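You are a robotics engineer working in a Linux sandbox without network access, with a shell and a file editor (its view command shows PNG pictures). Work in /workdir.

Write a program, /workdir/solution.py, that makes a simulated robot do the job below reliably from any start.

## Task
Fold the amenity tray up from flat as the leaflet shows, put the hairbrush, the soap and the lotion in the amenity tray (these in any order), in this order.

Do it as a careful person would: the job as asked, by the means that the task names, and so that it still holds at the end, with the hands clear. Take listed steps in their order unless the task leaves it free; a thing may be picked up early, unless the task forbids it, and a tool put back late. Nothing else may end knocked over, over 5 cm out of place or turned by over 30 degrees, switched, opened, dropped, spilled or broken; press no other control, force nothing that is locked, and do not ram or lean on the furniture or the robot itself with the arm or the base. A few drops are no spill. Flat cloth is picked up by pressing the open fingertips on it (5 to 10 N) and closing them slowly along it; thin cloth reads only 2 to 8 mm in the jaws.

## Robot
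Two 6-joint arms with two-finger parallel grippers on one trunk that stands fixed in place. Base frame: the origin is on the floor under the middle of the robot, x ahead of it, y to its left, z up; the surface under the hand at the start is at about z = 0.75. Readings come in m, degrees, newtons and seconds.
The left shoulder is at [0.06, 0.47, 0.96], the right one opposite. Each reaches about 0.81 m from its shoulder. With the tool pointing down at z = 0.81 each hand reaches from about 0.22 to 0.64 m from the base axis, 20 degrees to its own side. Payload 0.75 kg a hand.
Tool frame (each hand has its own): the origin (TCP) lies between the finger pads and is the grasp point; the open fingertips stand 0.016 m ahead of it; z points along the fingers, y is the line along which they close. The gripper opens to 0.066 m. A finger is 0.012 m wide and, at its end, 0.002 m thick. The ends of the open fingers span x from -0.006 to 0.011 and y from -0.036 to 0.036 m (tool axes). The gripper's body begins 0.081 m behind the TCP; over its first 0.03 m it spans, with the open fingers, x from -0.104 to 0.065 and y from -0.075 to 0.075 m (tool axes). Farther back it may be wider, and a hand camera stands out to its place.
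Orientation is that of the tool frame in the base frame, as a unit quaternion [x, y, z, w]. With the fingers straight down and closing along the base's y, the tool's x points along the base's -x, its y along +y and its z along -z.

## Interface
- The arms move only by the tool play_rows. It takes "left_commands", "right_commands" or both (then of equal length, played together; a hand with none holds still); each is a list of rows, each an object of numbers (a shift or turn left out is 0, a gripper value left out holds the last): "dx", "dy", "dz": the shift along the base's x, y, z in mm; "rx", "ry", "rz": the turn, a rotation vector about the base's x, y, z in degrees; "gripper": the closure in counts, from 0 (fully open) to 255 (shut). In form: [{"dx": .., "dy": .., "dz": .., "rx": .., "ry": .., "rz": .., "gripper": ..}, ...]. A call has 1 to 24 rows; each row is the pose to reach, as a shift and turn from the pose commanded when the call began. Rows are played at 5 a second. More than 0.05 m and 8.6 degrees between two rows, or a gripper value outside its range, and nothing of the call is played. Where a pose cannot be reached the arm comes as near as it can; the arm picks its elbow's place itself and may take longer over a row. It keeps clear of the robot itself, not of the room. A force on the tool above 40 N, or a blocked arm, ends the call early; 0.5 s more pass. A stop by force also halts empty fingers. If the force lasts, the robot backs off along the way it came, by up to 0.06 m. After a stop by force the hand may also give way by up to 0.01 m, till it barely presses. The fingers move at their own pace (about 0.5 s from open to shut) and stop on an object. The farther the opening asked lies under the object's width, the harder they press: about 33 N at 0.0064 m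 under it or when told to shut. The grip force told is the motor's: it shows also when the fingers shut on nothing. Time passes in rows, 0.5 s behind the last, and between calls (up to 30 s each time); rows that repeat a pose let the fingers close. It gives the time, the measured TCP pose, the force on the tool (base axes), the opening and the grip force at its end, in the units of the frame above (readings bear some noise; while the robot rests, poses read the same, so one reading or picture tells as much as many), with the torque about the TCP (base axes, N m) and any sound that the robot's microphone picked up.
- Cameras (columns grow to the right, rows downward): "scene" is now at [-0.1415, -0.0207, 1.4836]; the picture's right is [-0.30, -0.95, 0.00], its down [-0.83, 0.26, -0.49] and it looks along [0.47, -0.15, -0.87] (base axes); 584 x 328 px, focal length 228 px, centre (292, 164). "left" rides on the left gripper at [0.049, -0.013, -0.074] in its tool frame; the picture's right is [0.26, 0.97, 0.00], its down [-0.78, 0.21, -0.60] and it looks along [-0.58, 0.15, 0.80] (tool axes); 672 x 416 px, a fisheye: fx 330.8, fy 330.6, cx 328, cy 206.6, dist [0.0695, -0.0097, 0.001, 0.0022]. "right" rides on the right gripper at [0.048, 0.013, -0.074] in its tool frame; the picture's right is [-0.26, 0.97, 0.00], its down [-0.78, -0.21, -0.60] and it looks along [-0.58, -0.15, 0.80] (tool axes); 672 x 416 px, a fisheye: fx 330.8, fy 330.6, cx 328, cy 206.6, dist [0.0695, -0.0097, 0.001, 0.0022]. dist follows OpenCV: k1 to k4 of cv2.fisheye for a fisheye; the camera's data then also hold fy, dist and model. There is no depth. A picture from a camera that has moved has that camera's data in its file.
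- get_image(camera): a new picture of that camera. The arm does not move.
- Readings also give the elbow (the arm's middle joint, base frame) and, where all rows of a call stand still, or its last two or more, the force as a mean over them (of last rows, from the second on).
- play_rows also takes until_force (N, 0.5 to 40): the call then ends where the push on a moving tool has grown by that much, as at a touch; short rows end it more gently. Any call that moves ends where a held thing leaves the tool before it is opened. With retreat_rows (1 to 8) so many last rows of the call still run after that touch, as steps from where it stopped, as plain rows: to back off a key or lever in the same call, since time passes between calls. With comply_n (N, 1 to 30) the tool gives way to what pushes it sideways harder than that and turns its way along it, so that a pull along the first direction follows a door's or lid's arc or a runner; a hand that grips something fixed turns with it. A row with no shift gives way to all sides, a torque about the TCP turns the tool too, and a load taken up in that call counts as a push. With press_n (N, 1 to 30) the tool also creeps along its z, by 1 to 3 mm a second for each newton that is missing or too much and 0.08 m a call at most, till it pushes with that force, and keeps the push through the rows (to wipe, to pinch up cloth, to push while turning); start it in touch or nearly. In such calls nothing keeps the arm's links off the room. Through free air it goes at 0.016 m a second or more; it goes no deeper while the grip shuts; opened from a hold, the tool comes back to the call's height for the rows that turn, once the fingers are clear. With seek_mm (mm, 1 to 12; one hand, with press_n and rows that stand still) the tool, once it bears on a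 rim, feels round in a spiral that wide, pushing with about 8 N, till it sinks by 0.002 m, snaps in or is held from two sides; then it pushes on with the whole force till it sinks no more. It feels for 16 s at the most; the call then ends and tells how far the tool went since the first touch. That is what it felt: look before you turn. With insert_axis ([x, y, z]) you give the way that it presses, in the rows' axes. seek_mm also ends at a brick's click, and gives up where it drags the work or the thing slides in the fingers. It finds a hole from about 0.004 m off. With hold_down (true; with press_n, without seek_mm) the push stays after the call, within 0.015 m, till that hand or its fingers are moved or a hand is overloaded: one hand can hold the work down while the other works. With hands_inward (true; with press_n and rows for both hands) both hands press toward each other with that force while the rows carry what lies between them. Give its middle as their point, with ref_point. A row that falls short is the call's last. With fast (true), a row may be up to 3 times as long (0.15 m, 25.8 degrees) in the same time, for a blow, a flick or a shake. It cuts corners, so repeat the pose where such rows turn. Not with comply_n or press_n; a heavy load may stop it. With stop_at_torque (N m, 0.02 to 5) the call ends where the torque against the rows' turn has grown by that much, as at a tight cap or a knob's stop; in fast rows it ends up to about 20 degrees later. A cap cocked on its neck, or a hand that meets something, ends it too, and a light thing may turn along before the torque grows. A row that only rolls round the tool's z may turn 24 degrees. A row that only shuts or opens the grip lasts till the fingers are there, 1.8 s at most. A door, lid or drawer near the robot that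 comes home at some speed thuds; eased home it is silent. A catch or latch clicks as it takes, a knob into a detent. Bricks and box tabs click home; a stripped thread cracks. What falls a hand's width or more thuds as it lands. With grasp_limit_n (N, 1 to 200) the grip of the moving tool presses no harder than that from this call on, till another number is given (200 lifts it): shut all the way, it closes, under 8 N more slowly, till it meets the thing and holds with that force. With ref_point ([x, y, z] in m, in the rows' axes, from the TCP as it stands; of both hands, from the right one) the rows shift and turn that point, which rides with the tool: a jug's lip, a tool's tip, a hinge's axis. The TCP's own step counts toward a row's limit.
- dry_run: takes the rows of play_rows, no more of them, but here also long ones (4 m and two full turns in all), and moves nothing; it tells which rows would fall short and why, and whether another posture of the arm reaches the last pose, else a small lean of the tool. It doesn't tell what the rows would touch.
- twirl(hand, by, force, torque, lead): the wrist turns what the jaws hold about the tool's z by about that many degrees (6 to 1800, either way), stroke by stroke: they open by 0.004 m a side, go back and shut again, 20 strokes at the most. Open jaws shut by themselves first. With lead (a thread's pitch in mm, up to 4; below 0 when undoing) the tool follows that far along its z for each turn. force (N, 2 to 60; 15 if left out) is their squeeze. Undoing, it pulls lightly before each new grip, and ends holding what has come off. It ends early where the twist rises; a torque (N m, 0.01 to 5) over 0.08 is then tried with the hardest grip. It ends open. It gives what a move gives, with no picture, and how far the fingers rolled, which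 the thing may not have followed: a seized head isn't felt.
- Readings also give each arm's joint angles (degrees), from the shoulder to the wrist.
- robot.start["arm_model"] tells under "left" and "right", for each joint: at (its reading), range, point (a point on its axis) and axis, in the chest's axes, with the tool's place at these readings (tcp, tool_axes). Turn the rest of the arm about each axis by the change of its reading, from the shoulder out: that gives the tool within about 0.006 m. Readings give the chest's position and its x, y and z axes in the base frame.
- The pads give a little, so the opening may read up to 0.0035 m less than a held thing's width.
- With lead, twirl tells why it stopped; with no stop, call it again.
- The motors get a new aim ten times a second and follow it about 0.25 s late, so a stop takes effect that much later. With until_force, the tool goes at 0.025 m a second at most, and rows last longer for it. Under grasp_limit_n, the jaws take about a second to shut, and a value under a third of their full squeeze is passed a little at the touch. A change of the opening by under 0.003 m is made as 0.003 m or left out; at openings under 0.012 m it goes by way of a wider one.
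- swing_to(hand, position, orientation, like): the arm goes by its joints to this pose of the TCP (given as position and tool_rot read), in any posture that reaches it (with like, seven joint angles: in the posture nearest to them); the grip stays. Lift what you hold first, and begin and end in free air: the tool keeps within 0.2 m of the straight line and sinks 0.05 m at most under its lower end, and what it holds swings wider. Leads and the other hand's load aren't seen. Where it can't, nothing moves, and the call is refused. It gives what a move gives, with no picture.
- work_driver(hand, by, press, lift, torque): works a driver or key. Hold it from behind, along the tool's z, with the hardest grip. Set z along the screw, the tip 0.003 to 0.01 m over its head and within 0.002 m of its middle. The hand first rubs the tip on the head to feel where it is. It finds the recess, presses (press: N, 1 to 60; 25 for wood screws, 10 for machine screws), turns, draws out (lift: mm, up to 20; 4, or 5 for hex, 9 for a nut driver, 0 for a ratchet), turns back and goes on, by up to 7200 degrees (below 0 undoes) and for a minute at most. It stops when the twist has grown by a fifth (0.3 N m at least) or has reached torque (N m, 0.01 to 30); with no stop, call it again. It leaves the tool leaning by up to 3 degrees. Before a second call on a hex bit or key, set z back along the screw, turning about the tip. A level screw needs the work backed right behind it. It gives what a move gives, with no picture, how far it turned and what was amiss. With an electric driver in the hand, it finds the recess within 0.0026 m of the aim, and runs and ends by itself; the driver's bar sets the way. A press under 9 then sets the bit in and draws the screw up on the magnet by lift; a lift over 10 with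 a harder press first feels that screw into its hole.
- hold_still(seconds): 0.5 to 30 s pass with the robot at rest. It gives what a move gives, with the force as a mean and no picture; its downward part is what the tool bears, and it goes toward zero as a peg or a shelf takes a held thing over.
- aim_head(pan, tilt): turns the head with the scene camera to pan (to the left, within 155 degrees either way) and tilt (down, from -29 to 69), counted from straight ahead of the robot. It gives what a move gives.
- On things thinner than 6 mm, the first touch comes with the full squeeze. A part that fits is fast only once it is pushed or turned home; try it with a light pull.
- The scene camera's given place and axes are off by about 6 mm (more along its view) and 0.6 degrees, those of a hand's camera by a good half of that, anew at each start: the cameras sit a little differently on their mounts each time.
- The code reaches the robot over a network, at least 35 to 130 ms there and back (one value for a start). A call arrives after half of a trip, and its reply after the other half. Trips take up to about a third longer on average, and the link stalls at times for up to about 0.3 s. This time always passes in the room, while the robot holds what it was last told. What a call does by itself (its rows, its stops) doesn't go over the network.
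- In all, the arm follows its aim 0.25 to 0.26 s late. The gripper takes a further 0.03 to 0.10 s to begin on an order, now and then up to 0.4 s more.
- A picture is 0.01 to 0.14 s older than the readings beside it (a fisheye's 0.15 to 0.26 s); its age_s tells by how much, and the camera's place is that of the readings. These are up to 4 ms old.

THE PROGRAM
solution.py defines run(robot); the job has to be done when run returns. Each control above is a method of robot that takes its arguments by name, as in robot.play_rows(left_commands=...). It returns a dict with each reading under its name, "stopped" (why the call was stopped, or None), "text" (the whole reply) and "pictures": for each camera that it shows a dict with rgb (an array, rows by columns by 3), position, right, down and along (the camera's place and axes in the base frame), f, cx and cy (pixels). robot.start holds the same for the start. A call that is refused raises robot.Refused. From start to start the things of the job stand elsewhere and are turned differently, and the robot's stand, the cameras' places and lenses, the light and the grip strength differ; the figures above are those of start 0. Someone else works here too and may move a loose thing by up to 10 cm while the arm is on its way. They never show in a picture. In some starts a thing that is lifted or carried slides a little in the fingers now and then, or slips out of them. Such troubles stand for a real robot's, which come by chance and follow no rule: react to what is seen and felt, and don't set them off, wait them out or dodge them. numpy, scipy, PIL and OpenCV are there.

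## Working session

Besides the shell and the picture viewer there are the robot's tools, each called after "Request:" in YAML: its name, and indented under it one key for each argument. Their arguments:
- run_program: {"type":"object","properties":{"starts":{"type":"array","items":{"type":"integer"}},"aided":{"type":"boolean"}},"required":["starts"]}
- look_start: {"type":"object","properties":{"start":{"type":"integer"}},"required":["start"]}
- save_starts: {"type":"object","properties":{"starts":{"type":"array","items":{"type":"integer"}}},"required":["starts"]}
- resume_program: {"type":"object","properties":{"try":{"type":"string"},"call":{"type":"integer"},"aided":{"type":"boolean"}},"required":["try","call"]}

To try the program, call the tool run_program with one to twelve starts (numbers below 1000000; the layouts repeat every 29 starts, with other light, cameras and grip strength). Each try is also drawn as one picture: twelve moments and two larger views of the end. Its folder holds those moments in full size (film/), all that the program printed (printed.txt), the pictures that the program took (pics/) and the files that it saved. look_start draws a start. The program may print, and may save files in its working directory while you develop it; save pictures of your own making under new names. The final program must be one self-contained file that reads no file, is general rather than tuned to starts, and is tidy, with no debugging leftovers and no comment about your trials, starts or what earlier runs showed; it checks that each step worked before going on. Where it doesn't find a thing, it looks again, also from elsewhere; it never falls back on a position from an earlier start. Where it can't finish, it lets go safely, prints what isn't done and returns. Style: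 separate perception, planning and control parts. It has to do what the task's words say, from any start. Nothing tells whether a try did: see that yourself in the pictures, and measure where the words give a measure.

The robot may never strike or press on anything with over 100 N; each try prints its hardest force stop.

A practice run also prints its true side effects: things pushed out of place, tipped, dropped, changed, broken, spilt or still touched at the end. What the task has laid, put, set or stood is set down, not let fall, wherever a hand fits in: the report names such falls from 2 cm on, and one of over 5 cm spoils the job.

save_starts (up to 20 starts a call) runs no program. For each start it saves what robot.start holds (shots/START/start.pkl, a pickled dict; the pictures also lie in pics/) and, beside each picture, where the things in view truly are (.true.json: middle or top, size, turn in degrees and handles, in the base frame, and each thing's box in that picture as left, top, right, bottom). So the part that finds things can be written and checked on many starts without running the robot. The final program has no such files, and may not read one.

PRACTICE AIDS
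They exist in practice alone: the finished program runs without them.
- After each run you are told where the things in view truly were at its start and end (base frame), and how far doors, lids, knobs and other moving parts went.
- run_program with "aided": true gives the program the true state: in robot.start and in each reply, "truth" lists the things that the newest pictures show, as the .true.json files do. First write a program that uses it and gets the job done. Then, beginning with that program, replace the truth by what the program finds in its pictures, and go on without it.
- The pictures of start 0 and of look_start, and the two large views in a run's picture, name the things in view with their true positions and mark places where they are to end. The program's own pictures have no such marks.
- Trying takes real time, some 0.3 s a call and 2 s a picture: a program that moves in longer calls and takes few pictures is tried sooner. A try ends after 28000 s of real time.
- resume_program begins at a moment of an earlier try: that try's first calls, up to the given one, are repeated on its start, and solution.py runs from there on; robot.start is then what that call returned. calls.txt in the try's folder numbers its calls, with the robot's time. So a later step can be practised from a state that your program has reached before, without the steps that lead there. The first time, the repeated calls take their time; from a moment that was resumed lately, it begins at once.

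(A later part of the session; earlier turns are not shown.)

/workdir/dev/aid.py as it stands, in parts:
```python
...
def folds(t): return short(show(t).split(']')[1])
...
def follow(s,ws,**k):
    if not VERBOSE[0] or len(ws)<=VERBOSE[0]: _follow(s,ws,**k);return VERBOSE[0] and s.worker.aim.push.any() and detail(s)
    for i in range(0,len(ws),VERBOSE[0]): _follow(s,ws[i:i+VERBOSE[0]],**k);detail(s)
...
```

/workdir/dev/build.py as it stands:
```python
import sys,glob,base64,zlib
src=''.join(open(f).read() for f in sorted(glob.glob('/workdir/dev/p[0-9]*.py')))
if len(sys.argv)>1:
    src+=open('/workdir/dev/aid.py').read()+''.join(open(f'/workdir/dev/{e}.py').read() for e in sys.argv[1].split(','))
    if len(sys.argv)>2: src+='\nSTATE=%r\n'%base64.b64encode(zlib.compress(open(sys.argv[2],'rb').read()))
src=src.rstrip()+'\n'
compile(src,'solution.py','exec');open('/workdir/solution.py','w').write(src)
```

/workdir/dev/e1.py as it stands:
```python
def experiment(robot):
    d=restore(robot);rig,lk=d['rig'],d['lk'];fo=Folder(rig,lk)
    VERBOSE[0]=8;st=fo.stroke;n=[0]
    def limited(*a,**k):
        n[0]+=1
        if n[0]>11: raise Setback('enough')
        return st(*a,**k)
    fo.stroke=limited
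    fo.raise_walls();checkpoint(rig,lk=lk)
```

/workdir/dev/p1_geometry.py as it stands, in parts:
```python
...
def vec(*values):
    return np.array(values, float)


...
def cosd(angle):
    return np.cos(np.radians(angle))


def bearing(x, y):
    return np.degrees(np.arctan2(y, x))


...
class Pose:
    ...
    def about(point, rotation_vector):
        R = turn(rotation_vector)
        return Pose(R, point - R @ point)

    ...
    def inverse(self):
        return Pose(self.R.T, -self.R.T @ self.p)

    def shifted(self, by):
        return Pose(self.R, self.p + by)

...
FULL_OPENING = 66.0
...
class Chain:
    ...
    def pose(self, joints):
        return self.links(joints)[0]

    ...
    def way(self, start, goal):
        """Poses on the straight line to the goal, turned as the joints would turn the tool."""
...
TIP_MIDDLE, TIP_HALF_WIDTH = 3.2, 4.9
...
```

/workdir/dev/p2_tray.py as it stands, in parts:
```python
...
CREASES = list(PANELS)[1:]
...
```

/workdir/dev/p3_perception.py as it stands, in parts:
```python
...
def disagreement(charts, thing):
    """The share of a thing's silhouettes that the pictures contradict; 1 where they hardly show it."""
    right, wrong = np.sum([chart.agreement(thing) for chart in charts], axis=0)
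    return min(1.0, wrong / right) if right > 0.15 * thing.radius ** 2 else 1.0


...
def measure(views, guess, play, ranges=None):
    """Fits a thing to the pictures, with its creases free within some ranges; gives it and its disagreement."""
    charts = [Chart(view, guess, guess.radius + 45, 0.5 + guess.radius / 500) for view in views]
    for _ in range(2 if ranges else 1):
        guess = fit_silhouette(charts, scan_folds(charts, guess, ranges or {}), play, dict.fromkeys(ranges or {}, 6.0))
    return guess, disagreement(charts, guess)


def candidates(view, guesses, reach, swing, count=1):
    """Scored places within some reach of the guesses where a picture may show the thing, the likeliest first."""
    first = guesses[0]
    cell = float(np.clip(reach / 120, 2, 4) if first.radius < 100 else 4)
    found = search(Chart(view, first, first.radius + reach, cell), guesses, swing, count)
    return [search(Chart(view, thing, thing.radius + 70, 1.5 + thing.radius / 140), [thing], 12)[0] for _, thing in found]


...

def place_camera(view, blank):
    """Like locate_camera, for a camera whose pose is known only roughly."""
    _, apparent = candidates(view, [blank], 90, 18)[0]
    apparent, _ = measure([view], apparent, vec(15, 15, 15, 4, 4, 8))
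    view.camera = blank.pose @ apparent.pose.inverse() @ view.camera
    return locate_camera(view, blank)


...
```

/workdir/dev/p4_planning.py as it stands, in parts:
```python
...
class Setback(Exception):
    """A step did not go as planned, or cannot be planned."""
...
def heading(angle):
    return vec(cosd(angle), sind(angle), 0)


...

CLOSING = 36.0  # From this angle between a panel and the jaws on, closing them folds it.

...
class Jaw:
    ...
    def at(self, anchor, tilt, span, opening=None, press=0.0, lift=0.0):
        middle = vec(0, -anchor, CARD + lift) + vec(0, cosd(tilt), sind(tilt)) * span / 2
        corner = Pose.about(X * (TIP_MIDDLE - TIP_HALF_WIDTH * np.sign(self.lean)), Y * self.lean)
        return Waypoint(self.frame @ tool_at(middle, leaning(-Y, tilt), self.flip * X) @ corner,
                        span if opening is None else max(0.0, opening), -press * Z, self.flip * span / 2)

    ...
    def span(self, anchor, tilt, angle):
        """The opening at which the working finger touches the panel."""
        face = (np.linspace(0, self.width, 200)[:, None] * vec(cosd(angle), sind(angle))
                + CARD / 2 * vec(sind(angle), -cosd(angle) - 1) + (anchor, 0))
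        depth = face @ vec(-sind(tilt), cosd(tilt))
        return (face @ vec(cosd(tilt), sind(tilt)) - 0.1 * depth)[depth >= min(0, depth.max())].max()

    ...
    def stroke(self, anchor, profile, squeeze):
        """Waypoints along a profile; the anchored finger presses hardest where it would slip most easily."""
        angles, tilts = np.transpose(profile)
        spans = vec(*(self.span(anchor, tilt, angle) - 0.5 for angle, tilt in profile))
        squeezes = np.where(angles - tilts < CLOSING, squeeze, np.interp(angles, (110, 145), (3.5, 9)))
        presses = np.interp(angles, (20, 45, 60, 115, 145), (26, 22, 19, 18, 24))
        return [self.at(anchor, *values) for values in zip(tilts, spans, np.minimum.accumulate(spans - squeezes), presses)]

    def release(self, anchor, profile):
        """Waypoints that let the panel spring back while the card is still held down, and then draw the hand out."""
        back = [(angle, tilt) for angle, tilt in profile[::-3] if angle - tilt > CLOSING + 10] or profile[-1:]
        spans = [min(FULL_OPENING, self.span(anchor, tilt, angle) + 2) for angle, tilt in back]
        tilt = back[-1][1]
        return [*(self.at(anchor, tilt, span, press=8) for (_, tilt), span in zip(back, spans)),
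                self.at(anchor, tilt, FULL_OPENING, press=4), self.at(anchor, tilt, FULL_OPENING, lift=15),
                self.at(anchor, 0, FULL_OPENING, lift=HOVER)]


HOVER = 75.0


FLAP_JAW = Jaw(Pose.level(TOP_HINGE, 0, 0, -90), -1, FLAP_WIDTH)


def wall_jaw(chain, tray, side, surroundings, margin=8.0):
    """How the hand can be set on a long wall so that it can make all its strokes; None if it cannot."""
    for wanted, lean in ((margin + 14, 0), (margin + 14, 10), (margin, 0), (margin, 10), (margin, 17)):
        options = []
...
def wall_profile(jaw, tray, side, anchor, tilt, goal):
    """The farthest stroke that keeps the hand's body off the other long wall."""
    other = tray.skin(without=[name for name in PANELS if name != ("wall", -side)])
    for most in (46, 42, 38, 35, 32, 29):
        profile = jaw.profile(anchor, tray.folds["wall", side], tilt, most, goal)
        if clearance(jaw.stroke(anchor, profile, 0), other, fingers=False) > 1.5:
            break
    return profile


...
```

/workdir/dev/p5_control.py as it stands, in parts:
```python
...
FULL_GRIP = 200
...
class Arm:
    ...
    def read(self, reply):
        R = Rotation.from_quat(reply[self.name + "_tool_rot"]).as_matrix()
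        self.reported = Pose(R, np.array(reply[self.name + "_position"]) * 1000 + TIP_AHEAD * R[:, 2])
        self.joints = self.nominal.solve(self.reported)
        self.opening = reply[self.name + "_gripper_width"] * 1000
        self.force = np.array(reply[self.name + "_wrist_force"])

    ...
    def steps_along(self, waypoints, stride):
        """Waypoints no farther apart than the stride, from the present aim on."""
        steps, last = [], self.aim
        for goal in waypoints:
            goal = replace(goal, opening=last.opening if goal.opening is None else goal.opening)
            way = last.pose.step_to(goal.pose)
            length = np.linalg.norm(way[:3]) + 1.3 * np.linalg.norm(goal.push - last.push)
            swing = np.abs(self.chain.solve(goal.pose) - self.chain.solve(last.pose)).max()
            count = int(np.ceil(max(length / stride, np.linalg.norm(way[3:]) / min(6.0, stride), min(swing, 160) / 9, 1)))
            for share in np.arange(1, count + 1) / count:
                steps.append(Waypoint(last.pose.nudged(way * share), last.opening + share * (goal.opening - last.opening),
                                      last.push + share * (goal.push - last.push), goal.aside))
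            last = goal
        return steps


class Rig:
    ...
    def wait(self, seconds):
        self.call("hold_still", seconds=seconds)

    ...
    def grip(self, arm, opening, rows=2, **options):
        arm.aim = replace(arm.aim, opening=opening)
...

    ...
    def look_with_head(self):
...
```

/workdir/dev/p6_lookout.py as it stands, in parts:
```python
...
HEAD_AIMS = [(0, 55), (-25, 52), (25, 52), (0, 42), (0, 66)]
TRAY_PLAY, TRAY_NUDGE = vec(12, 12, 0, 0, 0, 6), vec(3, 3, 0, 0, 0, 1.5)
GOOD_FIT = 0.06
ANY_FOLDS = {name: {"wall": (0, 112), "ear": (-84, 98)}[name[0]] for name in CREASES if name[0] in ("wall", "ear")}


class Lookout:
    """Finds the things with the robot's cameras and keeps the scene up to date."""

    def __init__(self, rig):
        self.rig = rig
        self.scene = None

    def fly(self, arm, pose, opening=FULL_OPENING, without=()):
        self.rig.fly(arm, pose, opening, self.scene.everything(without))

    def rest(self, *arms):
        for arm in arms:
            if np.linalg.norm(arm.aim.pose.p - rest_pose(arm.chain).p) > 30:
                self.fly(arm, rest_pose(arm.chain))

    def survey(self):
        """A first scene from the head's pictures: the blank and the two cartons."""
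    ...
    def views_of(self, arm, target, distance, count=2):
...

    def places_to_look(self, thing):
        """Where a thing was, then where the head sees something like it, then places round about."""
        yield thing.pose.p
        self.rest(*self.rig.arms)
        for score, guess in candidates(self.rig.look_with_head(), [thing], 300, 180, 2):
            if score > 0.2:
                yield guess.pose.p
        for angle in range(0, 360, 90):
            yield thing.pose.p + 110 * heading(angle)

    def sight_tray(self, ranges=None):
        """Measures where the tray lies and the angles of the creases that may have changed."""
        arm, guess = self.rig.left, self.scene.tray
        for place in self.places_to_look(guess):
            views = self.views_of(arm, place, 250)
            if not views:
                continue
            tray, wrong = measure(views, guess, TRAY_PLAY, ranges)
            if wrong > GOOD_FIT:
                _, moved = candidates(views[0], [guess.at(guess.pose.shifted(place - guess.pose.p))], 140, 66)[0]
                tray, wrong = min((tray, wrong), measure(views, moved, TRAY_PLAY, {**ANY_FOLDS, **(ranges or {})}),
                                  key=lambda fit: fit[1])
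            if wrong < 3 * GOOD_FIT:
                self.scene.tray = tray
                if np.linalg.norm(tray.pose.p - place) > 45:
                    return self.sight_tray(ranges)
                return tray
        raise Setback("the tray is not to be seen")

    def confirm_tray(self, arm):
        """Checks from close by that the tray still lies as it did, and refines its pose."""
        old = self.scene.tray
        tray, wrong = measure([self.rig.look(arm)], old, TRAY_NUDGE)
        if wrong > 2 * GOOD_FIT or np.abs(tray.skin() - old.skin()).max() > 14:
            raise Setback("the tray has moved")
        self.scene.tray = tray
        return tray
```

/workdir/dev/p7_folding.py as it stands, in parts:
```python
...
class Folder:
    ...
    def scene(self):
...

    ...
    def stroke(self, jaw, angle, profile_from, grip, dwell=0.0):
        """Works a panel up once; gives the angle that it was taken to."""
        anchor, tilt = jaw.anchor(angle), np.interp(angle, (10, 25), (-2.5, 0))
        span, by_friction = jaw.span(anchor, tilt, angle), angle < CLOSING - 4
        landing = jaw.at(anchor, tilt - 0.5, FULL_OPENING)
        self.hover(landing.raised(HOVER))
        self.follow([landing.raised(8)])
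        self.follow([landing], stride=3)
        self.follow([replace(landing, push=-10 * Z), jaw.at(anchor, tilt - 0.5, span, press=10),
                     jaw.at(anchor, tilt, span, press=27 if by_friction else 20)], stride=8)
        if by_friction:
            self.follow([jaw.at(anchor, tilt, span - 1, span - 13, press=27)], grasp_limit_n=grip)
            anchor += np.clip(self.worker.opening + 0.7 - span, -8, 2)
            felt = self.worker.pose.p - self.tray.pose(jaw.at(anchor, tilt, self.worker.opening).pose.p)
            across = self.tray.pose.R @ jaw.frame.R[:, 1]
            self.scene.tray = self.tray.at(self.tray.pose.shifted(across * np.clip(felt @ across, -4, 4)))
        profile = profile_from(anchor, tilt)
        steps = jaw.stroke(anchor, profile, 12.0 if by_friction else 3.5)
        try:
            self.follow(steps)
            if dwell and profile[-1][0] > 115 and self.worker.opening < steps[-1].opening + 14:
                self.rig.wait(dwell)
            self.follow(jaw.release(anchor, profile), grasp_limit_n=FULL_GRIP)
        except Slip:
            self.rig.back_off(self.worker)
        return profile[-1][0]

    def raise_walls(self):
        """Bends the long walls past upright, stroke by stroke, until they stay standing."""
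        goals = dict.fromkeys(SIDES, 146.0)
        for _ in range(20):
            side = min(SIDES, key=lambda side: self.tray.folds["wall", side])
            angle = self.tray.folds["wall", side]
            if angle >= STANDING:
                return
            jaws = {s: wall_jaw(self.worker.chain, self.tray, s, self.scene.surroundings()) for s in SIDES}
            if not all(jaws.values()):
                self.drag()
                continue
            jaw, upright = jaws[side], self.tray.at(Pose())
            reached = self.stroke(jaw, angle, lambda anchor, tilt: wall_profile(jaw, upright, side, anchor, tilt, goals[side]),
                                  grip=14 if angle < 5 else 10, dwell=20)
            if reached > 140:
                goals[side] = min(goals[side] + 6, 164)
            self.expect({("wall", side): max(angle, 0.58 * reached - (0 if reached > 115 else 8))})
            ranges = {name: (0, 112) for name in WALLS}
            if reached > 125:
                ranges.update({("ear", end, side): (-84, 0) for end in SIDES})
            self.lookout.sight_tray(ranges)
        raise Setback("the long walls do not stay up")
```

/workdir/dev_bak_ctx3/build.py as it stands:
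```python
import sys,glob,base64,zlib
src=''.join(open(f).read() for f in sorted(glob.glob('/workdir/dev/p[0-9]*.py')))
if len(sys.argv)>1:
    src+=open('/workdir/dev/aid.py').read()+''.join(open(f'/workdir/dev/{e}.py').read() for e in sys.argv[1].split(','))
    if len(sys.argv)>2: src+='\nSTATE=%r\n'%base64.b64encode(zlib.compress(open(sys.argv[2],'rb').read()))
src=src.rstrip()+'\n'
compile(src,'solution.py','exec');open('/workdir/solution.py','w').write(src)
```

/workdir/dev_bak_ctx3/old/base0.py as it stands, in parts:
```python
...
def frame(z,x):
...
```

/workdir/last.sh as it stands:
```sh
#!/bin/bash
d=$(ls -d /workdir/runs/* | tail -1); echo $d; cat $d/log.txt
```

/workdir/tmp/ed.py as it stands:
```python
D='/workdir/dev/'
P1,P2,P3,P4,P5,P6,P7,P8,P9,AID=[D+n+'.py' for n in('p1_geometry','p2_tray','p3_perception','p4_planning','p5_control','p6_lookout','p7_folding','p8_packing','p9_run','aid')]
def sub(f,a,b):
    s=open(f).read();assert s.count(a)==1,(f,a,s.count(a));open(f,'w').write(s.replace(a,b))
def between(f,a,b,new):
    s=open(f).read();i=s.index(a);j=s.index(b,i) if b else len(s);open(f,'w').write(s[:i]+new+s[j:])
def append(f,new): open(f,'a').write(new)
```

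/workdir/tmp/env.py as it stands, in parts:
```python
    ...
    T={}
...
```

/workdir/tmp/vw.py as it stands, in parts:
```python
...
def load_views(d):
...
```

Request:
resume_program:
  try: "runs/058_start0"
  call: 83
  aided: true

```text
start 0: the program ran to its end; ended at 273 s after 57 calls; force stops 0; side effects: none; picture: runs/064_start0/film.png
truly, at the start (base frame, m): amenity tray middle [0.47, 0.234, 0.751], turned -136.0 degrees; hairbrush middle [0.452, -0.265, 0.768], turned 112.0 degrees; amenity tray inside top [0.473, 0.231, 0.753], turned -136.0 degrees; soap middle [0.39, -0.333, 0.769], turned 112.0 degrees; lotion middle [0.357, -0.25, 0.795], turned 112.0 degrees; amenity tray right front ear middle [0.327, 0.208, 0.751], turned to 0.0 degrees (shut 90.0, open 0.0); amenity tray right outer wall middle [0.382, 0.148, 0.751], turned to 0.0 degrees (shut 90.0, open 0.0); amenity tray right wall top middle [0.363, 0.129, 0.751], turned to -0.0 degrees (shut 90.0, open 0.0); amenity tray right inner wall middle [0.344, 0.111, 0.751], turned to -0.0 degrees (shut 90.0, open 0.0); amenity tray front wall middle [0.412, 0.293, 0.751], turned to -0.0 degrees (shut 90.0, open 0.0); amenity tray right back ear middle [0.441, 0.091, 0.751], turned to -0.0 degrees (shut 90.0, open 0.0); amenity tray back wall middle [0.528, 0.174, 0.751], turned to -0.0 degrees (shut 90.0, open 0.0); toiletries board middle [0.408, -0.283, 0.754], turned 112.0 degrees; amenity tray left front ear middle [0.499, 0.377, 0.751], turned to -0.0 degrees (shut 90.0, open 0.0); amenity tray left outer wall middle [0.558, 0.319, 0.751], turned to 0.0 degrees (shut 90.0, open 0.0); folding leaflet middle [0.635, -0.217, 0.883], turned -89.0 degrees
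truly, at the end (base frame, m): amenity tray middle [0.445, 0.224, 0.751], turned -135.0 degrees; hairbrush middle [0.452, -0.265, 0.768], turned 112.0 degrees; amenity tray inside top [0.448, 0.221, 0.753], turned -135.0 degrees; soap middle [0.39, -0.333, 0.769], turned 112.0 degrees; lotion middle [0.357, -0.25, 0.795], turned 112.0 degrees; amenity tray front wall middle [0.386, 0.283, 0.752], turned to 0.3 degrees (shut 90.0, open 0.0); amenity tray left front ear middle [0.473, 0.367, 0.752], turned to 0.2 degrees (shut 90.0, open 0.0); amenity tray left outer wall middle [0.532, 0.31, 0.752], turned to 0.1 degrees (shut 90.0, open 0.0); amenity tray back wall middle [0.503, 0.165, 0.752], turned to 0.0 degrees (shut 90.0, open 0.0); amenity tray right front ear middle [0.302, 0.197, 0.752], turned to 0.4 degrees (shut 90.0, open 0.0); amenity tray right outer wall middle [0.358, 0.138, 0.752], turned to 0.0 degrees (shut 90.0, open 0.0); amenity tray left wall top middle [0.551, 0.329, 0.752], turned to 0.1 degrees (shut 90.0, open 0.0); amenity tray right wall top middle [0.338, 0.118, 0.752], turned to 0.0 degrees (shut 90.0, open 0.0); left desk drawer middle [0.466, 0.285, 0.628], slid to 0.0 (shut 0.0, open 0.36); amenity tray left back ear middle [0.588, 0.251, 0.752], turned to 0.1 degrees (shut 90.0, open 0.0); amenity tray left inner wall middle [0.57, 0.348, 0.752], turned to 0.1 degrees (shut 90.0, open 0.0)
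truly, parts that move: amenity tray right front ear turns from 90 (shut) to 0 (open) degrees: 0 at the start, 0 to 0.5 on the way, 0.4 at the end; amenity tray right outer wall turns from 90 (shut) to 0 (open) degrees: 0 at the start, 0 to 0.4 on the way, 0 at the end; amenity tray right wall top turns from 90 (shut) to 0 (open) degrees: -0 at the start, -0 to 0.1 on the way, 0 at the end; amenity tray right inner wall turns from 90 (shut) to 0 (open) degrees: -0 at the start, -0 to -0 on the way, -0 at the end; amenity tray front wall turns from 90 (shut) to 0 (open) degrees: -0 at the start, -0 to 0.7 on the way, 0.3 at the end; amenity tray right back ear turns from 90 (shut) to 0 (open) degrees: -0 at the start, -0 to 0.1 on the way, 0.1 at the end; amenity tray back wall turns from 90 (shut) to 0 (open) degrees: -0 at the start, -0 to 0.1 on the way, 0 at the end; amenity tray left front ear turns from 90 (shut) to 0 (open) degrees: -0 at the start, -0 to 0.3 on the way, 0.2 at the end
```

```bash
cd /workdir && ./last.sh | cut -c1-150 | head -60
```

```text
/workdir/runs/064_start0
#88 pressed z 752.0 tilt 0 A [ 0.7 61.7  3.5] F [ 3.9 -1.4 26.6] slid [0.8 0.4]
#89 B 20 46 z 751.0 tilt 0 A [ 1.1 47.7 34.7] F [-1.6  1.7 18.8] slid [0.8 0.4]
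#90 lifted z 768.0 tilt 9 A [ 0.1 51.5 50.3] F [ 6.2 -3.3 -1.9] slid [-0.   3.5]
checkpoint 90
#91 flat z 751.0 tilt 0 A [-1.9 62.7  3.2] F [ 0.1 -1.   9.5] slid [-2.3 -0.6]
#92  up z 751.0 tilt 0 A [-1.  63.  29.4] F [-0.4 -0.2 -1.3] slid [-2.3 -0.3]
#95 pressed z 752.0 tilt 0 A [ 0.8 62.6  3.4] F [ 2.6 -1.2 31.2] slid [0. 0.]
#96 B 30 46 z 751.0 tilt 0 A [ 1.3 47.6 33.9] F [-1.   0.8 28.7] slid [0. 0.]
#97 lifted z 768.0 tilt 9 A [ 1.  48.4 50. ] F [ 4.7 -3.7 -1.8] slid [ 0.1 -1. ]
checkpoint 97
#98 flat z 751.0 tilt 0 A [-0.2 63.   3.3] F [-2.8  0.9 10.2] slid [-2.4 -3.2]
#99  up z 751.0 tilt 0 A [-0.1 62.4 28.3] F [-0.2  1.3 -2.3] slid [-2.4 -3. ]
#102 pressed z 751.0 tilt 0 A [ 2.1 65.2  3.6] F [ 1.   2.5 30.8] slid [ 0. -0.]
#103 B 30 25 z 751.0 tilt 0 A [ 2.4 58.9 21.7] F [-4.2  3.2 30.7] slid [0.  0.1]
#104 lifted z 751.0 tilt 0 A [ 1.  57.2 37. ] F [ 2.  -1.7 -2.3] slid [ 0.1 -0.2]
#107 pressed z 752.0 tilt 0 A [-1.3 62.9  3.4] F [ 3.8 -2.7 27. ] slid [0. 0.]
#108 A 20 46 z 751.0 tilt 0 A [-1.3 48.6 34.6] F [-4.2  2.4 18.6] slid [0. 0.]
#109 lifted z 767.0 tilt 8 A [-0.8 65.6 64.5] F [ 5.4 -2.7 -1.6] slid [0.9 1.2]
checkpoint 109
#110 flat z 751.0 tilt 0 A [-0.7 83.5  3.6] F [-2.4  0.3  8.6] slid [-0.2 -3.5]
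#111  up z 751.0 tilt 0 A [-1.1 83.8 28.4] F [-1.1  0.2 -1.8] slid [-0.2 -3.5]
#114 pressed z 752.0 tilt 0 A [ 1.5 62.6  3.5] F [ 5.7 -1.1 34.4] slid [-0. -0.]
#115 A 20 46 z 751.0 tilt 0 A [ 1.7 48.  34.2] F [-2.2  2.1 19.8] slid [-0. -0.]
#116 lifted z 766.0 tilt 7 A [ 0.7 64.6 63.7] F [ 3.7 -2.2 -2. ] slid [-0.2  0.1]
checkpoint 116
#117 flat z 751.0 tilt 0 A [-0.5 84.1  3.4] F [-1.1 -0.5  9.3] slid [-3.6 -4. ]
#118  up z 751.0 tilt 0 A [-0.  84.1 28.8] F [-0.1  0.5 -1.7] slid [-3.5 -4.1]
#121 pressed z 752.0 tilt 0 A [ 1.5 62.2  3.5] F [ 5.  -1.  30.8] slid [0.  0.1]
#122 A 20 46 z 751.0 tilt 0 A [ 1.9 47.7 33.9] F [-1.5  2.5 21. ] slid [0.  0.1]
#123 lifted z 768.0 tilt 9 A [ 2.3 64.8 66.1] F [ 5.2 -3.9 -2. ] slid [0.5 0.5]
checkpoint 123
#124 flat z 751.0 tilt 0 A [ 0.  83.4  3.5] F [-1.4  1.3 10.1] slid [-1.5 -2.9]
#125  up z 751.0 tilt 0 A [ 0.5 82.5 28.7] F [ 0.7 -0.4 -2. ] slid [-1.5 -2.9]
#128 pressed z 752.0 tilt 0 A [ 1.7 62.2  3.4] F [ 2.7  0.8 29. ] slid [-0.1  0.1]
#129 A 26 46 z 751.0 tilt 0 A [ 2.  47.5 34.3] F [-2.3  1.6 25.7] slid [-0.1  0.1]
#130 lifted z 765.0 tilt 7 A [ 1.8 64.9 63.7] F [ 5.7 -4.7 -2.7] slid [0.  0.5]
checkpoint 130
#131 flat z 751.0 tilt 0 A [ 0.2 84.7  3.5] F [-1.5 -0.2  7.3] slid [-2.7 -2.8]
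#132  up z 751.0 tilt 0 A [ 0.1 83.9 27.8] F [-1.   0.7 -2.1] slid [-2.7 -2.8]
#135 pressed z 752.0 tilt 0 A [ 1.1 62.6  3.5] F [ 3.6 -0.7 28. ] slid [ 0. -0.]
#136 A 20 46 z 751.0 tilt 0 A [ 1.6 47.9 34.6] F [-2.4  2.6 21. ] slid [ 0. -0.]
#137 lifted z 767.0 tilt 8 A [ 1.5 64.4 64.8] F [ 6.  -3.7 -2.4] slid [0.7 0.1]
checkpoint 137
#138 flat z 751.0 tilt 0 A [-0.8 83.2  3.6] F [-0.3  0.8  9.2] slid [-2.4 -3.2]
#139  up z 751.0 tilt 0 A [-1.  84.4 26.8] F [ 0.5 -0.2 -1.2] slid [-2.4 -3.2]
calls 140 real 129.5
```

```bash
cd /workdir && cat > tmp/e.py <<'EOF'
exec(open('/workdir/tmp/ed.py').read())
between(P4,"    def release(self","HOVER = 75.0",'''    def release(self, anchor, profile):
        """Waypoints that let the panel spring back while the card is still held down.

        The hand comes upright before it rises, as card clings to a fingertip that has pressed it at a slant.
        """
        back = [(angle, tilt) for angle, tilt in profile[::-2] if angle - tilt > CLOSING + 10] or profile[-1:]
        spans = [min(FULL_OPENING, self.span(anchor, tilt, angle) + 2) for angle, tilt in back]
        return [*(self.at(anchor, tilt, span, press=8) for (_, tilt), span in zip(back, spans)),
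                self.at(anchor, back[-1][1], FULL_OPENING, press=4), self.at(anchor, back[-1][1] / 2, FULL_OPENING, press=2),
                self.at(anchor, 0, FULL_OPENING)]

    def stance(self, pose, opening):
        """The anchor and the tilt that a pose in the tray's frame amounts to."""
        local = self.frame.inverse() @ pose
        tilt = bearing(*self.flip * local.R[1:, 1])
        return opening / 2 * cosd(tilt) - local(X * TIP_MIDDLE)[1], tilt


''')
sub(P5,"length = np.linalg.norm(way[:3]) + 1.3 * np.linalg.norm(goal.push - last.push)\n","length = np.linalg.norm(way[:3]) + 1.3 * np.linalg.norm(goal.push - last.push)\n")
between(P7,"        try:\n            self.follow(steps)","    def raise_walls",'''        reached = profile[-1][0]
        try:
            self.follow(steps)
            if dwell and reached > 115 and self.worker.opening < steps[-1].opening + 14:
                self.rig.wait(dwell)
        except Setback:
            anchor, tilt = jaw.stance(self.tray.pose.inverse() @ self.worker.pose, self.worker.opening)
            profile = [(tilt + 20, tilt)]
        self.follow(jaw.release(anchor, profile), stride=7, grasp_limit_n=FULL_GRIP)
        self.follow([jaw.at(anchor, 0, FULL_OPENING, lift=HOVER)])
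        return reached

''')
sub(P4,"    for most in (46, 42, 38, 35, 32, 29):","    for most in (46, 42, 38, 35, 32, 29) if tray.folds[\"wall\", side] > FLAT else (27,):")
sub(P4,"CLOSING = 36.0  #","FLAT = 4.0\nCLOSING = 36.0  #")
sub(P7,"grip=14 if angle < 5 else 10","grip=10 if angle > FLAT else 14")
between(P6,"    def places_to_look","    def confirm_tray",'''    def places_to_look(self, thing):
        """Where a thing was, then where the head sees something like it, then places round about."""
        yield thing.pose.p
        self.rest(*self.rig.arms)
        for score, guess in candidates(self.rig.look_with_head(), [thing], 300, 180, 2):
            if score > 0.2:
                yield guess.pose.p
        for angle in range(0, 360, 90):
            yield thing.pose.p + 110 * heading(angle)

    def sight_tray(self, ranges=None):
        """Measures where the tray lies and the angles of the creases that may have changed."""
        arm, guess = self.rig.left, self.scene.tray
        for place in self.places_to_look(guess):
            for _ in range(2):
                views = self.views_of(arm, place, 250)
                if not views:
                    break
                if rides_along(views):
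                    raise Setback("the tray clings to the hand")
                tray, wrong = find_tray(views, guess, place, ranges)
                if wrong > 3 * GOOD_FIT or np.linalg.norm(tray.pose.p - place) > 160:
                    break
                if np.linalg.norm(tray.pose.p - place) < 45:
                    self.scene.tray = tray
                    return tray
                guess, place = tray, tray.pose.p
        raise Setback("the tray is not to be seen")

''')
sub(P6,'''TRAY_PLAY, TRAY_NUDGE = vec(12, 12, 0, 0, 0, 6), vec(3, 3, 0, 0, 0, 1.5)
GOOD_FIT = 0.06
ANY_FOLDS = {name: {"wall": (0, 112), "ear": (-84, 98)}[name[0]] for name in CREASES if name[0] in ("wall", "ear")}
''','')
sub(P3,'''def place_camera(''','''TRAY_PLAY, TRAY_NUDGE = vec(12, 12, 0, 0, 0, 6), vec(3, 3, 0, 0, 0, 1.5)
GOOD_FIT = 0.06
ANY_FOLDS = {name: {"wall": (0, 112), "ear": (-84, 98)}[name[0]] for name in CREASES if name[0] in ("wall", "ear")}


def find_tray(views, guess, place, ranges):
    """The tray as it was or, failing that, somewhere near a place; gives it and its disagreement."""
    fit = measure(views, guess, TRAY_PLAY, ranges)
    if fit[1] > GOOD_FIT:
        _, moved = candidates(views[0], [guess.at(guess.pose.shifted(place - guess.pose.p))], 140, 66)[0]
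        fit = min(fit, measure(views, moved, TRAY_PLAY, {**ANY_FOLDS, **(ranges or {})}), key=lambda pair: pair[1])
    return fit


def rides_along(views):
    """Whether the card looks the same from different poses of the hand."""
    one, other = views[0].teal > 0.5, views[-1].teal > 0.5
    return len(views) > 1 and one.mean() > 0.1 and np.sum(one & other) > 0.88 * np.sum(one | other)


def place_camera(''')
EOF
python3 tmp/e.py; cat > tmp/a.py <<'EOF'
exec(open('/workdir/tmp/vw.py').read().split("if __name__")[0])
V,F=load_views('runs/063_start0')
for f in F[::2]:
    if len(f['fit'])==2:
        a,b=[V[n].teal>0.5 for n in f['fit']];print(f['fit'],'%.2f %.2f'%(a.mean(),(a&b).sum()/(a|b).sum()),end='; ')
V,F=load_views('runs/062_start0')
for f in F:
    if len(f['fit'])==2:
        a,b=[V[n].teal>0.5 for n in f['fit']];print(f['fit'],'%.2f %.2f'%(a.mean(),(a&b).sum()/(a|b).sum()),end='; ')
EOF
python3 tmp/a.py; python3 dev/build.py e1 runs/058_start0/cp83.pkl
```

```text
[114, 117] 0.46 0.86; [120, 123] 0.45 0.80; [126, 129] 0.49 0.72; [132, 135] 0.47 0.79; [138, 141] 0.49 0.77; [144, 147] 0.47 0.80; [150, 153] 0.43 0.85; [156, 159] 0.44 0.83; [167, 172] 0.00 0.00; [175, 178] 0.00 nan; [181, 184] 0.00 nan; [99, 102] 0.30 0.54; [118, 121] 0.31 0.56; [137, 140] 0.27 0.49; [150, 153] 0.31 0.59; [168, 171] 0.30 0.55; [186, 189] 0.30 0.54; [204, 207] 0.31 0.57; [222, 225] 0.31 0.54; /workdir/tmp/a.py:5: RuntimeWarning: invalid value encountered in scalar divide
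  a,b=[V[n].teal>0.5 for n in f['fit']];print(f['fit'],'%.2f %.2f'%(a.mean(),(a&b).sum()/(a|b).sum()),end='; ')
```

Request:
resume_program:
  try: "runs/058_start0"
  call: 83
  aided: true

```text
start 0: the program ran to its end; ended at 333 s after 80 calls; force stops 0; side effects: amenity front is still touched; picture: runs/065_start0/film.png
truly, at the start (base frame, m): amenity tray middle [0.47, 0.234, 0.751], turned -136.0 degrees; hairbrush middle [0.452, -0.265, 0.768], turned 112.0 degrees; amenity tray inside top [0.473, 0.231, 0.753], turned -136.0 degrees; soap middle [0.39, -0.333, 0.769], turned 112.0 degrees; lotion middle [0.357, -0.25, 0.795], turned 112.0 degrees; amenity tray right front ear middle [0.327, 0.208, 0.751], turned to 0.0 degrees (shut 90.0, open 0.0); amenity tray right outer wall middle [0.382, 0.148, 0.751], turned to 0.0 degrees (shut 90.0, open 0.0); amenity tray right wall top middle [0.363, 0.129, 0.751], turned to -0.0 degrees (shut 90.0, open 0.0); amenity tray right inner wall middle [0.344, 0.111, 0.751], turned to -0.0 degrees (shut 90.0, open 0.0); amenity tray front wall middle [0.412, 0.293, 0.751], turned to -0.0 degrees (shut 90.0, open 0.0); amenity tray right back ear middle [0.441, 0.091, 0.751], turned to -0.0 degrees (shut 90.0, open 0.0); amenity tray back wall middle [0.528, 0.174, 0.751], turned to -0.0 degrees (shut 90.0, open 0.0); toiletries board middle [0.408, -0.283, 0.754], turned 112.0 degrees; amenity tray left front ear middle [0.499, 0.377, 0.751], turned to -0.0 degrees (shut 90.0, open 0.0); amenity tray left outer wall middle [0.558, 0.319, 0.751], turned to 0.0 degrees (shut 90.0, open 0.0); folding leaflet middle [0.635, -0.217, 0.883], turned -89.0 degrees
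truly, at the end (base frame, m): amenity tray middle [0.439, 0.255, 0.751], turned -136.0 degrees; hairbrush middle [0.452, -0.265, 0.768], turned 112.0 degrees; amenity tray inside top [0.441, 0.252, 0.753], turned -136.0 degrees; soap middle [0.39, -0.333, 0.769], turned 112.0 degrees; lotion middle [0.357, -0.25, 0.795], turned 112.0 degrees; amenity tray front wall middle [0.39, 0.305, 0.773], turned to 64.0 degrees (shut 90.0, open 0.0); amenity tray right front ear middle [0.304, 0.221, 0.772], turned to -0.1 degrees (shut 90.0, open 0.0); amenity tray right outer wall middle [0.35, 0.17, 0.752], turned to 0.4 degrees (shut 90.0, open 0.0); amenity tray right wall top middle [0.331, 0.151, 0.752], turned to -0.0 degrees (shut 90.0, open 0.0); amenity tray right inner wall middle [0.311, 0.132, 0.752], turned to -0.0 degrees (shut 90.0, open 0.0); amenity tray back wall middle [0.495, 0.197, 0.762], turned to 25.9 degrees (shut 90.0, open 0.0); amenity tray right back ear middle [0.407, 0.114, 0.761], turned to 0.0 degrees (shut 90.0, open 0.0); amenity tray left front ear middle [0.477, 0.388, 0.772], turned to -0.1 degrees (shut 90.0, open 0.0); left desk drawer middle [0.466, 0.285, 0.628], slid to 0.0 (shut 0.0, open 0.36); amenity tray left outer wall middle [0.527, 0.34, 0.752], turned to 0.2 degrees (shut 90.0, open 0.0); amenity tray left wall top middle [0.546, 0.359, 0.752], turned to -0.0 degrees (shut 90.0, open 0.0)
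truly, parts that move: amenity tray right front ear turns from 90 (shut) to 0 (open) degrees: 0 at the start, -0.1 to 0 on the way, -0.1 at the end; amenity tray right outer wall turns from 90 (shut) to 0 (open) degrees: 0 at the start, 0 to 0.4 on the way, 0.4 at the end; amenity tray right wall top turns from 90 (shut) to 0 (open) degrees: -0 at the start, -0 to -0 on the way, -0 at the end; amenity tray right inner wall turns from 90 (shut) to 0 (open) degrees: -0 at the start, -0 to -0 on the way, -0 at the end; amenity tray front wall turns from 90 (shut) to 0 (open) degrees: -0 at the start, -0 to 66.6 on the way, 64 at the end; amenity tray right back ear turns from 90 (shut) to 0 (open) degrees: -0 at the start, -0 to -0 on the way, 0 at the end; amenity tray back wall turns from 90 (shut) to 0 (open) degrees: -0 at the start, -0 to 56.8 on the way, 25.9 at the end; amenity tray left front ear turns from 90 (shut) to 0 (open) degrees: -0 at the start, -0.1 to -0 on the way, -0.1 at the end
```

```bash
cd /workdir && ./last.sh | cut -c1-150 | grep -v confirm | head -90
```

```text
/workdir/runs/065_start0
  #89 tip -0,79,2 e -0,3,1 F 0,8,33 w 62.2/63 G 0 W 0,0 slid 2,0 
  #90 tip -0,77,2 e -0,2,0 F -1,9,35 w 58.9/50 G 12 W 0,0 slid 2,0 
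  #91 tip -0,73,10 e -0,-3,-1 F 0,-3,20 w 46.1/46 G 0 W 1,0 slid 2,2 
  #92 tip -0,70,14 e -0,-3,-2 F -2,-0,21 w 45.1/45 G 0 W 1,0 slid 2,2 
#94 stroke at [ 0. 59.] 0 from 0.0 to 36.2
#100 sight 0.000 err [-1.  -0.7] -0.0 T [448.7 253.2 44.3] W 1,0 |  W 1,-2
  #106 tip -0,-78,3 e -1,-2,1 F 1,-4,24 w 62.9/63 G 0 W 1,0 slid 1,-1 
  #107 tip -0,-77,3 e -0,-2,1 F 1,-4,24 w 60.8/50 G 12 W 1,0 slid 1,-1 
  #108 tip -0,-75,12 e -1,0,1 F 1,-2,24 w 59.4/48 G 12 W 1,22 slid 1,-1 
  #109 tip -1,-73,16 e -1,-1,-1 F -1,-7,14 w 47.9/47 G 0 W 1,12 slid 1,1 
#111 stroke at [  0. -59.] 10 from -2.1 to 35.1
#117 sight 0.000 err [-1.  -0.5] 0.1 T [445.8 256.6 44.3] W 1,12 |  W 1,9
  #123 tip -1,79,2 e -1,3,0 F -2,7,32 w 62.4/63 G 0 W 1,12 slid 2,1 
  #124 tip -1,77,3 e -1,2,1 F -2,7,34 w 59.9/50 G 12 W 2,12 slid 2,1 
  #125 tip -1,75,11 e -1,-0,1 F -3,4,28 w 58.7/47 G 12 W 23,12 slid 2,0 
  #126 tip -1,72,17 e -1,-0,1 F -1,4,24 w 56.8/45 G 12 W 38,12 slid 2,0 
#128 stroke at [ 0. 59.] 0 from 1.3 to 38.2
#134 sight 0.000 err [-0.7 -0.1] 0.0 T [450.6 252.8 44.4] W 14,12 |  W 14,10
  #140 tip -0,-77,4 e -0,-2,1 F 1,-4,24 w 61.3/62 G 0 W 14,12 slid 0,-0 
  #141 tip -0,-76,3 e -0,-2,1 F 1,-4,24 w 58.7/49 G 9 W 14,12 slid 0,-0 
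  #142 tip -0,-74,12 e -0,-0,1 F 1,-3,22 w 56.7/45 G 8 W 14,34 slid 0,0 
  #143 tip -1,-69,19 e -1,-1,0 F 0,-7,14 w 46.6/42 G 6 W 14,50 slid -0,6 
  #144 tip -1,-64,22 e -1,-1,0 F 1,-3,19 w 44.0/39 G 10 W 14,57 slid -0,11 
#146 stroke at [  0. -59.] 10 from 9.5 to 70.1
#152 sight 0.000 err [-1.  -0.2] -0.1 T [440.9 262.0 44.1] W 13,26 |  W 16,22
  #158 tip -60,77,3 e 0,3,0 F -0,7,31 w 61.3/61 G 0 W 13,26 slid 1,1 
  #159 tip -60,76,3 e 0,3,1 F 1,7,35 w 59.4/48 G 10 W 15,26 slid 1,1 
  #160 tip -60,72,12 e 0,0,1 F -0,4,24 w 57.1/45 G 10 W 37,26 slid 2,-1 
  #161 tip -60,68,20 e -0,3,1 F -1,6,21 w 49.4/40 G 7 W 61,26 slid 1,-1 
  #162 tip -60,67,21 e 0,6,1 F -1,8,18 w 44.0/37 G 6 W 67,26 slid 2,-4 
  #163 stopped in row 1 (left hand): the held thing left the tool; the commanded pose is now the measured one >> stopped in row 1 (left hand): the hel
#163 !! stroke a move was stopped (stopped in row 1 (left hand): the held thing left the tool; the commanded pose is now the measured one)
e(anchor, profile), stride=7, grasp_limit_n=FULL_GRIP)
    ~~~~~~~~~~~^^^^^^^^^^^^^^^^^^^^^^^^^^^^^^^^^^^^^^^^^^^^^^^^^^^^^^^^^^^^^^^^^
  File "solution.py", line 1870, in follow
    if not VERBOSE[0] or len(ws)<=VERBOSE[0]: _follow(s,ws,**k);return VERBOSE[0] and s.worker.aim.push.any() and detail(s)
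                                              ~~~~~~~^^^^^^^^^^
  File "solution.py", line 1676, in follow
    self.rig.move(self.worker, *placed(self.tray.pose, waypoints), **options)
    ~~~~~~~~~~~~~^^^^^^^^^^^^^^^^^^^^^^^^^^^^^^^^^^^^^^^^^^^^^^^^^^^^^^^^^^^^
  File "solution.py", line 1498, in move
    self.call("play_rows", **{arm.name + "_commands": arm.rows_for(steps[start:start + MAX_ROWS])}, **options)
    ~~~~~~~~~^^^^^^^^^^^^^^^^^^^^^^^^^^^^^^^^^^^^^^^^^^^^^^^^^^^^^^^^^^^^^^^^^^^^^^^^^^^^^^^^^^^^^^^^^^^^^^^^^
  File "solution.py", line 1478, in call
    raise (Slip if "left the tool" in stop else Setback)(f"a move was stopped ({stop})")
<run_path>.Slip: a move was stopped (stopped in row 1 (left hand): the held thing left the tool; the commanded pose is now the measured one)

calls 163 real 213.5
```

```bash
cd /workdir && cat > tmp/e.py <<'EOF'
exec(open('/workdir/tmp/ed.py').read())
sub(P4,"np.interp(angles, (20, 45, 60, 115, 145), (26, 22, 19, 18, 24))","np.interp(angles, (20, 60, 115, 145), (25, 22, 18, 24))")
sub(P7,"press=27 if by_friction else 20)]","press=25 if by_friction else 20)]")
sub(P7,"span - 13, press=27)]","span - 13, press=25)]")
sub(P7,"grip=10 if angle > FLAT else 14","grip=7 if angle > FLAT else 13")
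sub(P7,"        self.follow(jaw.release(anchor, profile), stride=7, grasp_limit_n=FULL_GRIP)\n","        self.rig.grip(self.worker, min(FULL_OPENING, self.worker.opening + 3), rows=1, grasp_limit_n=FULL_GRIP)\n        self.follow(jaw.release(anchor, profile), stride=7)\n")
sub(P3,"0.88 * np.sum(one | other)","0.7 * np.sum(one | other)")
sub(P3,"one.mean() > 0.1 and","one.mean() > 0.2 and")
sub(P6,'''                if rides_along(views):
                    raise Setback("the tray clings to the hand")
                tray, wrong = find_tray(views, guess, place, ranges)
''','''                tray, wrong = find_tray(views, guess, place, ranges)
                if wrong > GOOD_FIT and rides_along(views):
                    raise Setback("the tray clings to the hand")
''')
EOF
python3 tmp/e.py; sed -i 's/VERBOSE\[0\]=8/VERBOSE[0]=12/' dev/e1.py; python3 dev/build.py e1 runs/058_start0/cp83.pkl
```

```text
(no output)
```

Request:
resume_program:
  try: "runs/058_start0"
  call: 83
  aided: true

```text
start 0: the program ran to its end; ended at 449 s after 137 calls; force stops 0; side effects: amenity back is still touched; picture: runs/066_start0/film.png
truly, at the start (base frame, m): amenity tray middle [0.47, 0.234, 0.751], turned -136.0 degrees; hairbrush middle [0.452, -0.265, 0.768], turned 112.0 degrees; amenity tray inside top [0.473, 0.231, 0.753], turned -136.0 degrees; soap middle [0.39, -0.333, 0.769], turned 112.0 degrees; lotion middle [0.357, -0.25, 0.795], turned 112.0 degrees; amenity tray right front ear middle [0.327, 0.208, 0.751], turned to 0.0 degrees (shut 90.0, open 0.0); amenity tray right outer wall middle [0.382, 0.148, 0.751], turned to 0.0 degrees (shut 90.0, open 0.0); amenity tray right wall top middle [0.363, 0.129, 0.751], turned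 to -0.0 degrees (shut 90.0, open 0.0); amenity tray right inner wall middle [0.344, 0.111, 0.751], turned to -0.0 degrees (shut 90.0, open 0.0); amenity tray front wall middle [0.412, 0.293, 0.751], turned to -0.0 degrees (shut 90.0, open 0.0); amenity tray right back ear middle [0.441, 0.091, 0.751], turned to -0.0 degrees (shut 90.0, open 0.0); amenity tray back wall middle [0.528, 0.174, 0.751], turned to -0.0 degrees (shut 90.0, open 0.0); toiletries board middle [0.408, -0.283, 0.754], turned 112.0 degrees; amenity tray left front ear middle [0.499, 0.377, 0.751], turned to -0.0 degrees (shut 90.0, open 0.0); amenity tray left outer wall middle [0.558, 0.319, 0.751], turned to 0.0 degrees (shut 90.0, open 0.0); folding leaflet middle [0.635, -0.217, 0.883], turned -89.0 degrees
truly, at the end (base frame, m): amenity tray middle [0.432, 0.259, 0.752], turned -136.0 degrees; hairbrush middle [0.452, -0.265, 0.768], turned 112.0 degrees; amenity tray inside top [0.435, 0.257, 0.753], turned -136.0 degrees; soap middle [0.39, -0.333, 0.769], turned 112.0 degrees; lotion middle [0.357, -0.25, 0.795], turned 112.0 degrees; amenity tray back wall middle [0.467, 0.224, 0.774], turned to 113.7 degrees (shut 90.0, open 0.0); amenity tray left back ear middle [0.554, 0.307, 0.772], turned to -0.3 degrees (shut 90.0, open 0.0); amenity tray right back ear middle [0.38, 0.14, 0.772], turned to -0.4 degrees (shut 90.0, open 0.0); amenity tray front wall middle [0.377, 0.317, 0.764], turned to 31.4 degrees (shut 90.0, open 0.0); amenity tray left outer wall middle [0.52, 0.344, 0.752], turned to 0.0 degrees (shut 90.0, open 0.0); amenity tray right outer wall middle [0.344, 0.174, 0.752], turned to 0.0 degrees (shut 90.0, open 0.0); amenity tray left wall top middle [0.54, 0.363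, 0.752], turned to -0.0 degrees (shut 90.0, open 0.0); left desk drawer middle [0.466, 0.285, 0.628], slid to 0.0 (shut 0.0, open 0.36); amenity tray right wall top middle [0.325, 0.155, 0.752], turned to -0.0 degrees (shut 90.0, open 0.0); amenity tray left front ear middle [0.465, 0.4, 0.763], turned to 0.0 degrees (shut 90.0, open 0.0); amenity tray right front ear middle [0.291, 0.232, 0.763], turned to 0.0 degrees (shut 90.0, open 0.0)
truly, parts that move: amenity tray right front ear turns from 90 (shut) to 0 (open) degrees: 0 at the start, 0 to 0 on the way, 0 at the end; amenity tray right outer wall turns from 90 (shut) to 0 (open) degrees: 0 at the start, 0 to 0.3 on the way, 0 at the end; amenity tray right wall top turns from 90 (shut) to 0 (open) degrees: -0 at the start, -0 to -0 on the way, -0 at the end; amenity tray right inner wall turns from 90 (shut) to 0 (open) degrees: -0 at the start, -0 to -0 on the way, -0 at the end; amenity tray front wall turns from 90 (shut) to 0 (open) degrees: -0 at the start, -0 to 67 on the way, 31.4 at the end; amenity tray right back ear turns from 90 (shut) to 0 (open) degrees: -0 at the start, -0.4 to 0.1 on the way, -0.4 at the end; amenity tray back wall turns from 90 (shut) to 0 (open) degrees: -0 at the start, -0 to 122.1 on the way, 113.7 at the end; amenity tray left front ear turns from 90 (shut) to 0 (open) degrees: -0 at the start, -0 to -0 on the way, 0 at the end
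```

```bash
cd /workdir && ./last.sh | cut -c1-150 | grep -v confirm | grep -v "tip [-0-9]*,[-0-9]*,[234] " | head -90
```

```text
/workdir/runs/066_start0
  #91 tip -1,71,13 e -1,-3,-2 F -1,-1,19 w 44.7/45 G 0 W 0,0 slid 1,2 
  #92 tip -1,70,14 e -1,-3,-2 F 0,-2,18 w 44.5/44 G 0 W 0,0 slid 1,2 
#95 stroke at [ 0. 59.] 0 from 0.0 to 36.0
#101 sight 0.000 err [-1.  -0.5] -0.1 T [448.7 253.3 44.3] W 0,0 |  W -1,-2
  #109 tip 59,-68,14 e -1,4,-2 F -0,3,24 w 48.9/48 G 0 W 0,0 slid 1,-1 
  #110 tip 59,-67,15 e -1,4,-2 F 0,1,23 w 48.7/48 G 0 W 0,0 slid 1,-1 
#113 stroke at [ 60. -59.] 0 from -2.3 to 35.8
#119 sight 0.000 err [-0.8 -0.4] -0.0 T [449.5 253.5 44.3] W 0,0 |  W -0,-2
  #127 tip 61,-68,14 e 1,4,-2 F 1,1,24 w 48.6/48 G 0 W 0,0 slid 1,-1 
  #128 tip 61,-67,15 e 1,4,-2 F 1,2,22 w 48.4/48 G 0 W 0,0 slid 1,-1 
#131 stroke at [ 60. -59.] 0 from -2.4 to 35.7
#137 sight 0.000 err [-0.8 -0.7] -0.0 T [449.5 253.7 44.4] W 0,0 |  W -1,-2
  #145 tip -0,-73,17 e -0,-2,1 F 3,-7,16 w 54.9/48 G 7 W 0,33 slid 1,1 
  #146 tip -0,-69,15 e -0,2,-2 F 1,-2,19 w 46.1/47 G 0 W 0,11 slid 1,1 
#149 stroke at [  0. -59.] 10 from -2.0 to 35.9
#155 sight 0.000 err [-0.7 -0.3] -0.0 T [446.8 256.8 44.4] W 0,11 |  W -0,9
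  #163 tip 0,70,13 e 0,-4,-2 F 1,-4,20 w 43.8/44 G 0 W 9,11 slid 1,1 
  #164 tip 0,70,14 e 0,-4,-2 F 0,-2,18 w 43.7/44 G 0 W 9,11 slid 1,1 
#167 stroke at [ 0. 59.] 0 from -0.3 to 35.2
#173 sight 0.000 err [-0.8 -0.2] 0.0 T [446.6 256.3 44.4] W 9,11 |  W 9,9
  #181 tip -1,72,15 e -1,0,1 F -1,4,23 w 55.2/43 G 4 W 42,11 slid 1,-0 
  #182 tip -2,65,23 e -2,1,1 F -2,5,25 w 50.1/39 G 6 W 67,11 slid 1,-0 
#185 stroke at [ 0. 59.] 0 from 8.5 to 68.3
#191 sight 0.000 err [-1.  -0.1] -0.1 T [448.7 254.3 44.3] W 32,11 |  W 36,10
  #199 tip 60,-71,16 e -0,-0,1 F 1,-4,21 w 55.0/43 G 7 W 32,46 slid 1,1 
  #200 tip 60,-66,23 e 0,-2,1 F 0,-3,22 w 48.9/39 G 4 W 32,69 slid 1,2 
#203 stroke at [ 60. -59.] 0 from 9.9 to 70.6
#209 sight 0.000 err [-0.7  0.5] -0.1 T [446.3 255.7 44.8] W 32,33 |  W 36,31
  #215 tip -1,-70,5 e -1,-1,1 F 2,-4,20 w 60.8/61 G 0 W 31,33 slid 1,-2 
  #216 tip -1,-69,5 e -1,-1,1 F 2,-4,20 w 59.6/48 G 6 W 31,34 slid 1,-2 
  #217 tip -2,-64,13 e -2,-4,2 F 1,-9,15 w 50.7/42 G 6 W 31,62 slid 1,-0 
  #218 tip -1,-48,13 e -1,0,-0 F -0,-1,19 w 23.0/25 G 0 W 31,116 slid 1,1 
  #219 stopped in row 5 (left hand): the held thing left the tool; the commanded pose is now the measured one >> stopped in row 5 (left hand): the hel
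#220 !! stroke the left arm cannot follow the path
740, in raise_walls
    reached = self.stroke(jaw, angle, lambda anchor, tilt: wall_profile(jaw, upright, side, anchor, tilt, goals[side]),
                          grip=7 if angle > FLAT else 13, dwell=20)
  File "solution.py", line 1881, in limited
    return st(*a,**k)
  File "solution.py", line 1842, in g
    try: r=f(*a,**k)
           ~^^^^^^^^
  File "solution.py", line 1723, in stroke
    self.follow(jaw.release(anchor, profile), stride=7)
    ~~~~~~~~~~~^^^^^^^^^^^^^^^^^^^^^^^^^^^^^^^^^^^^^^^^
  File "solution.py", line 1871, in follow
    if not VERBOSE[0] or len(ws)<=VERBOSE[0]: _follow(s,ws,**k);return VERBOSE[0] and s.worker.aim.push.any() and detail(s)
                                              ~~~~~~~^^^^^^^^^^
  File "solution.py", line 1676, in follow
    self.rig.move(self.worker, *placed(self.tray.pose, waypoints), **options)
    ~~~~~~~~~~~~~^^^^^^^^^^^^^^^^^^^^^^^^^^^^^^^^^^^^^^^^^^^^^^^^^^^^^^^^^^^^
  File "solution.py", line 1496, in move
    raise Setback(f"the {arm.name} arm cannot follow the path")
<run_path>.Setback: the left arm cannot follow the path

calls 220 real 335.6
```

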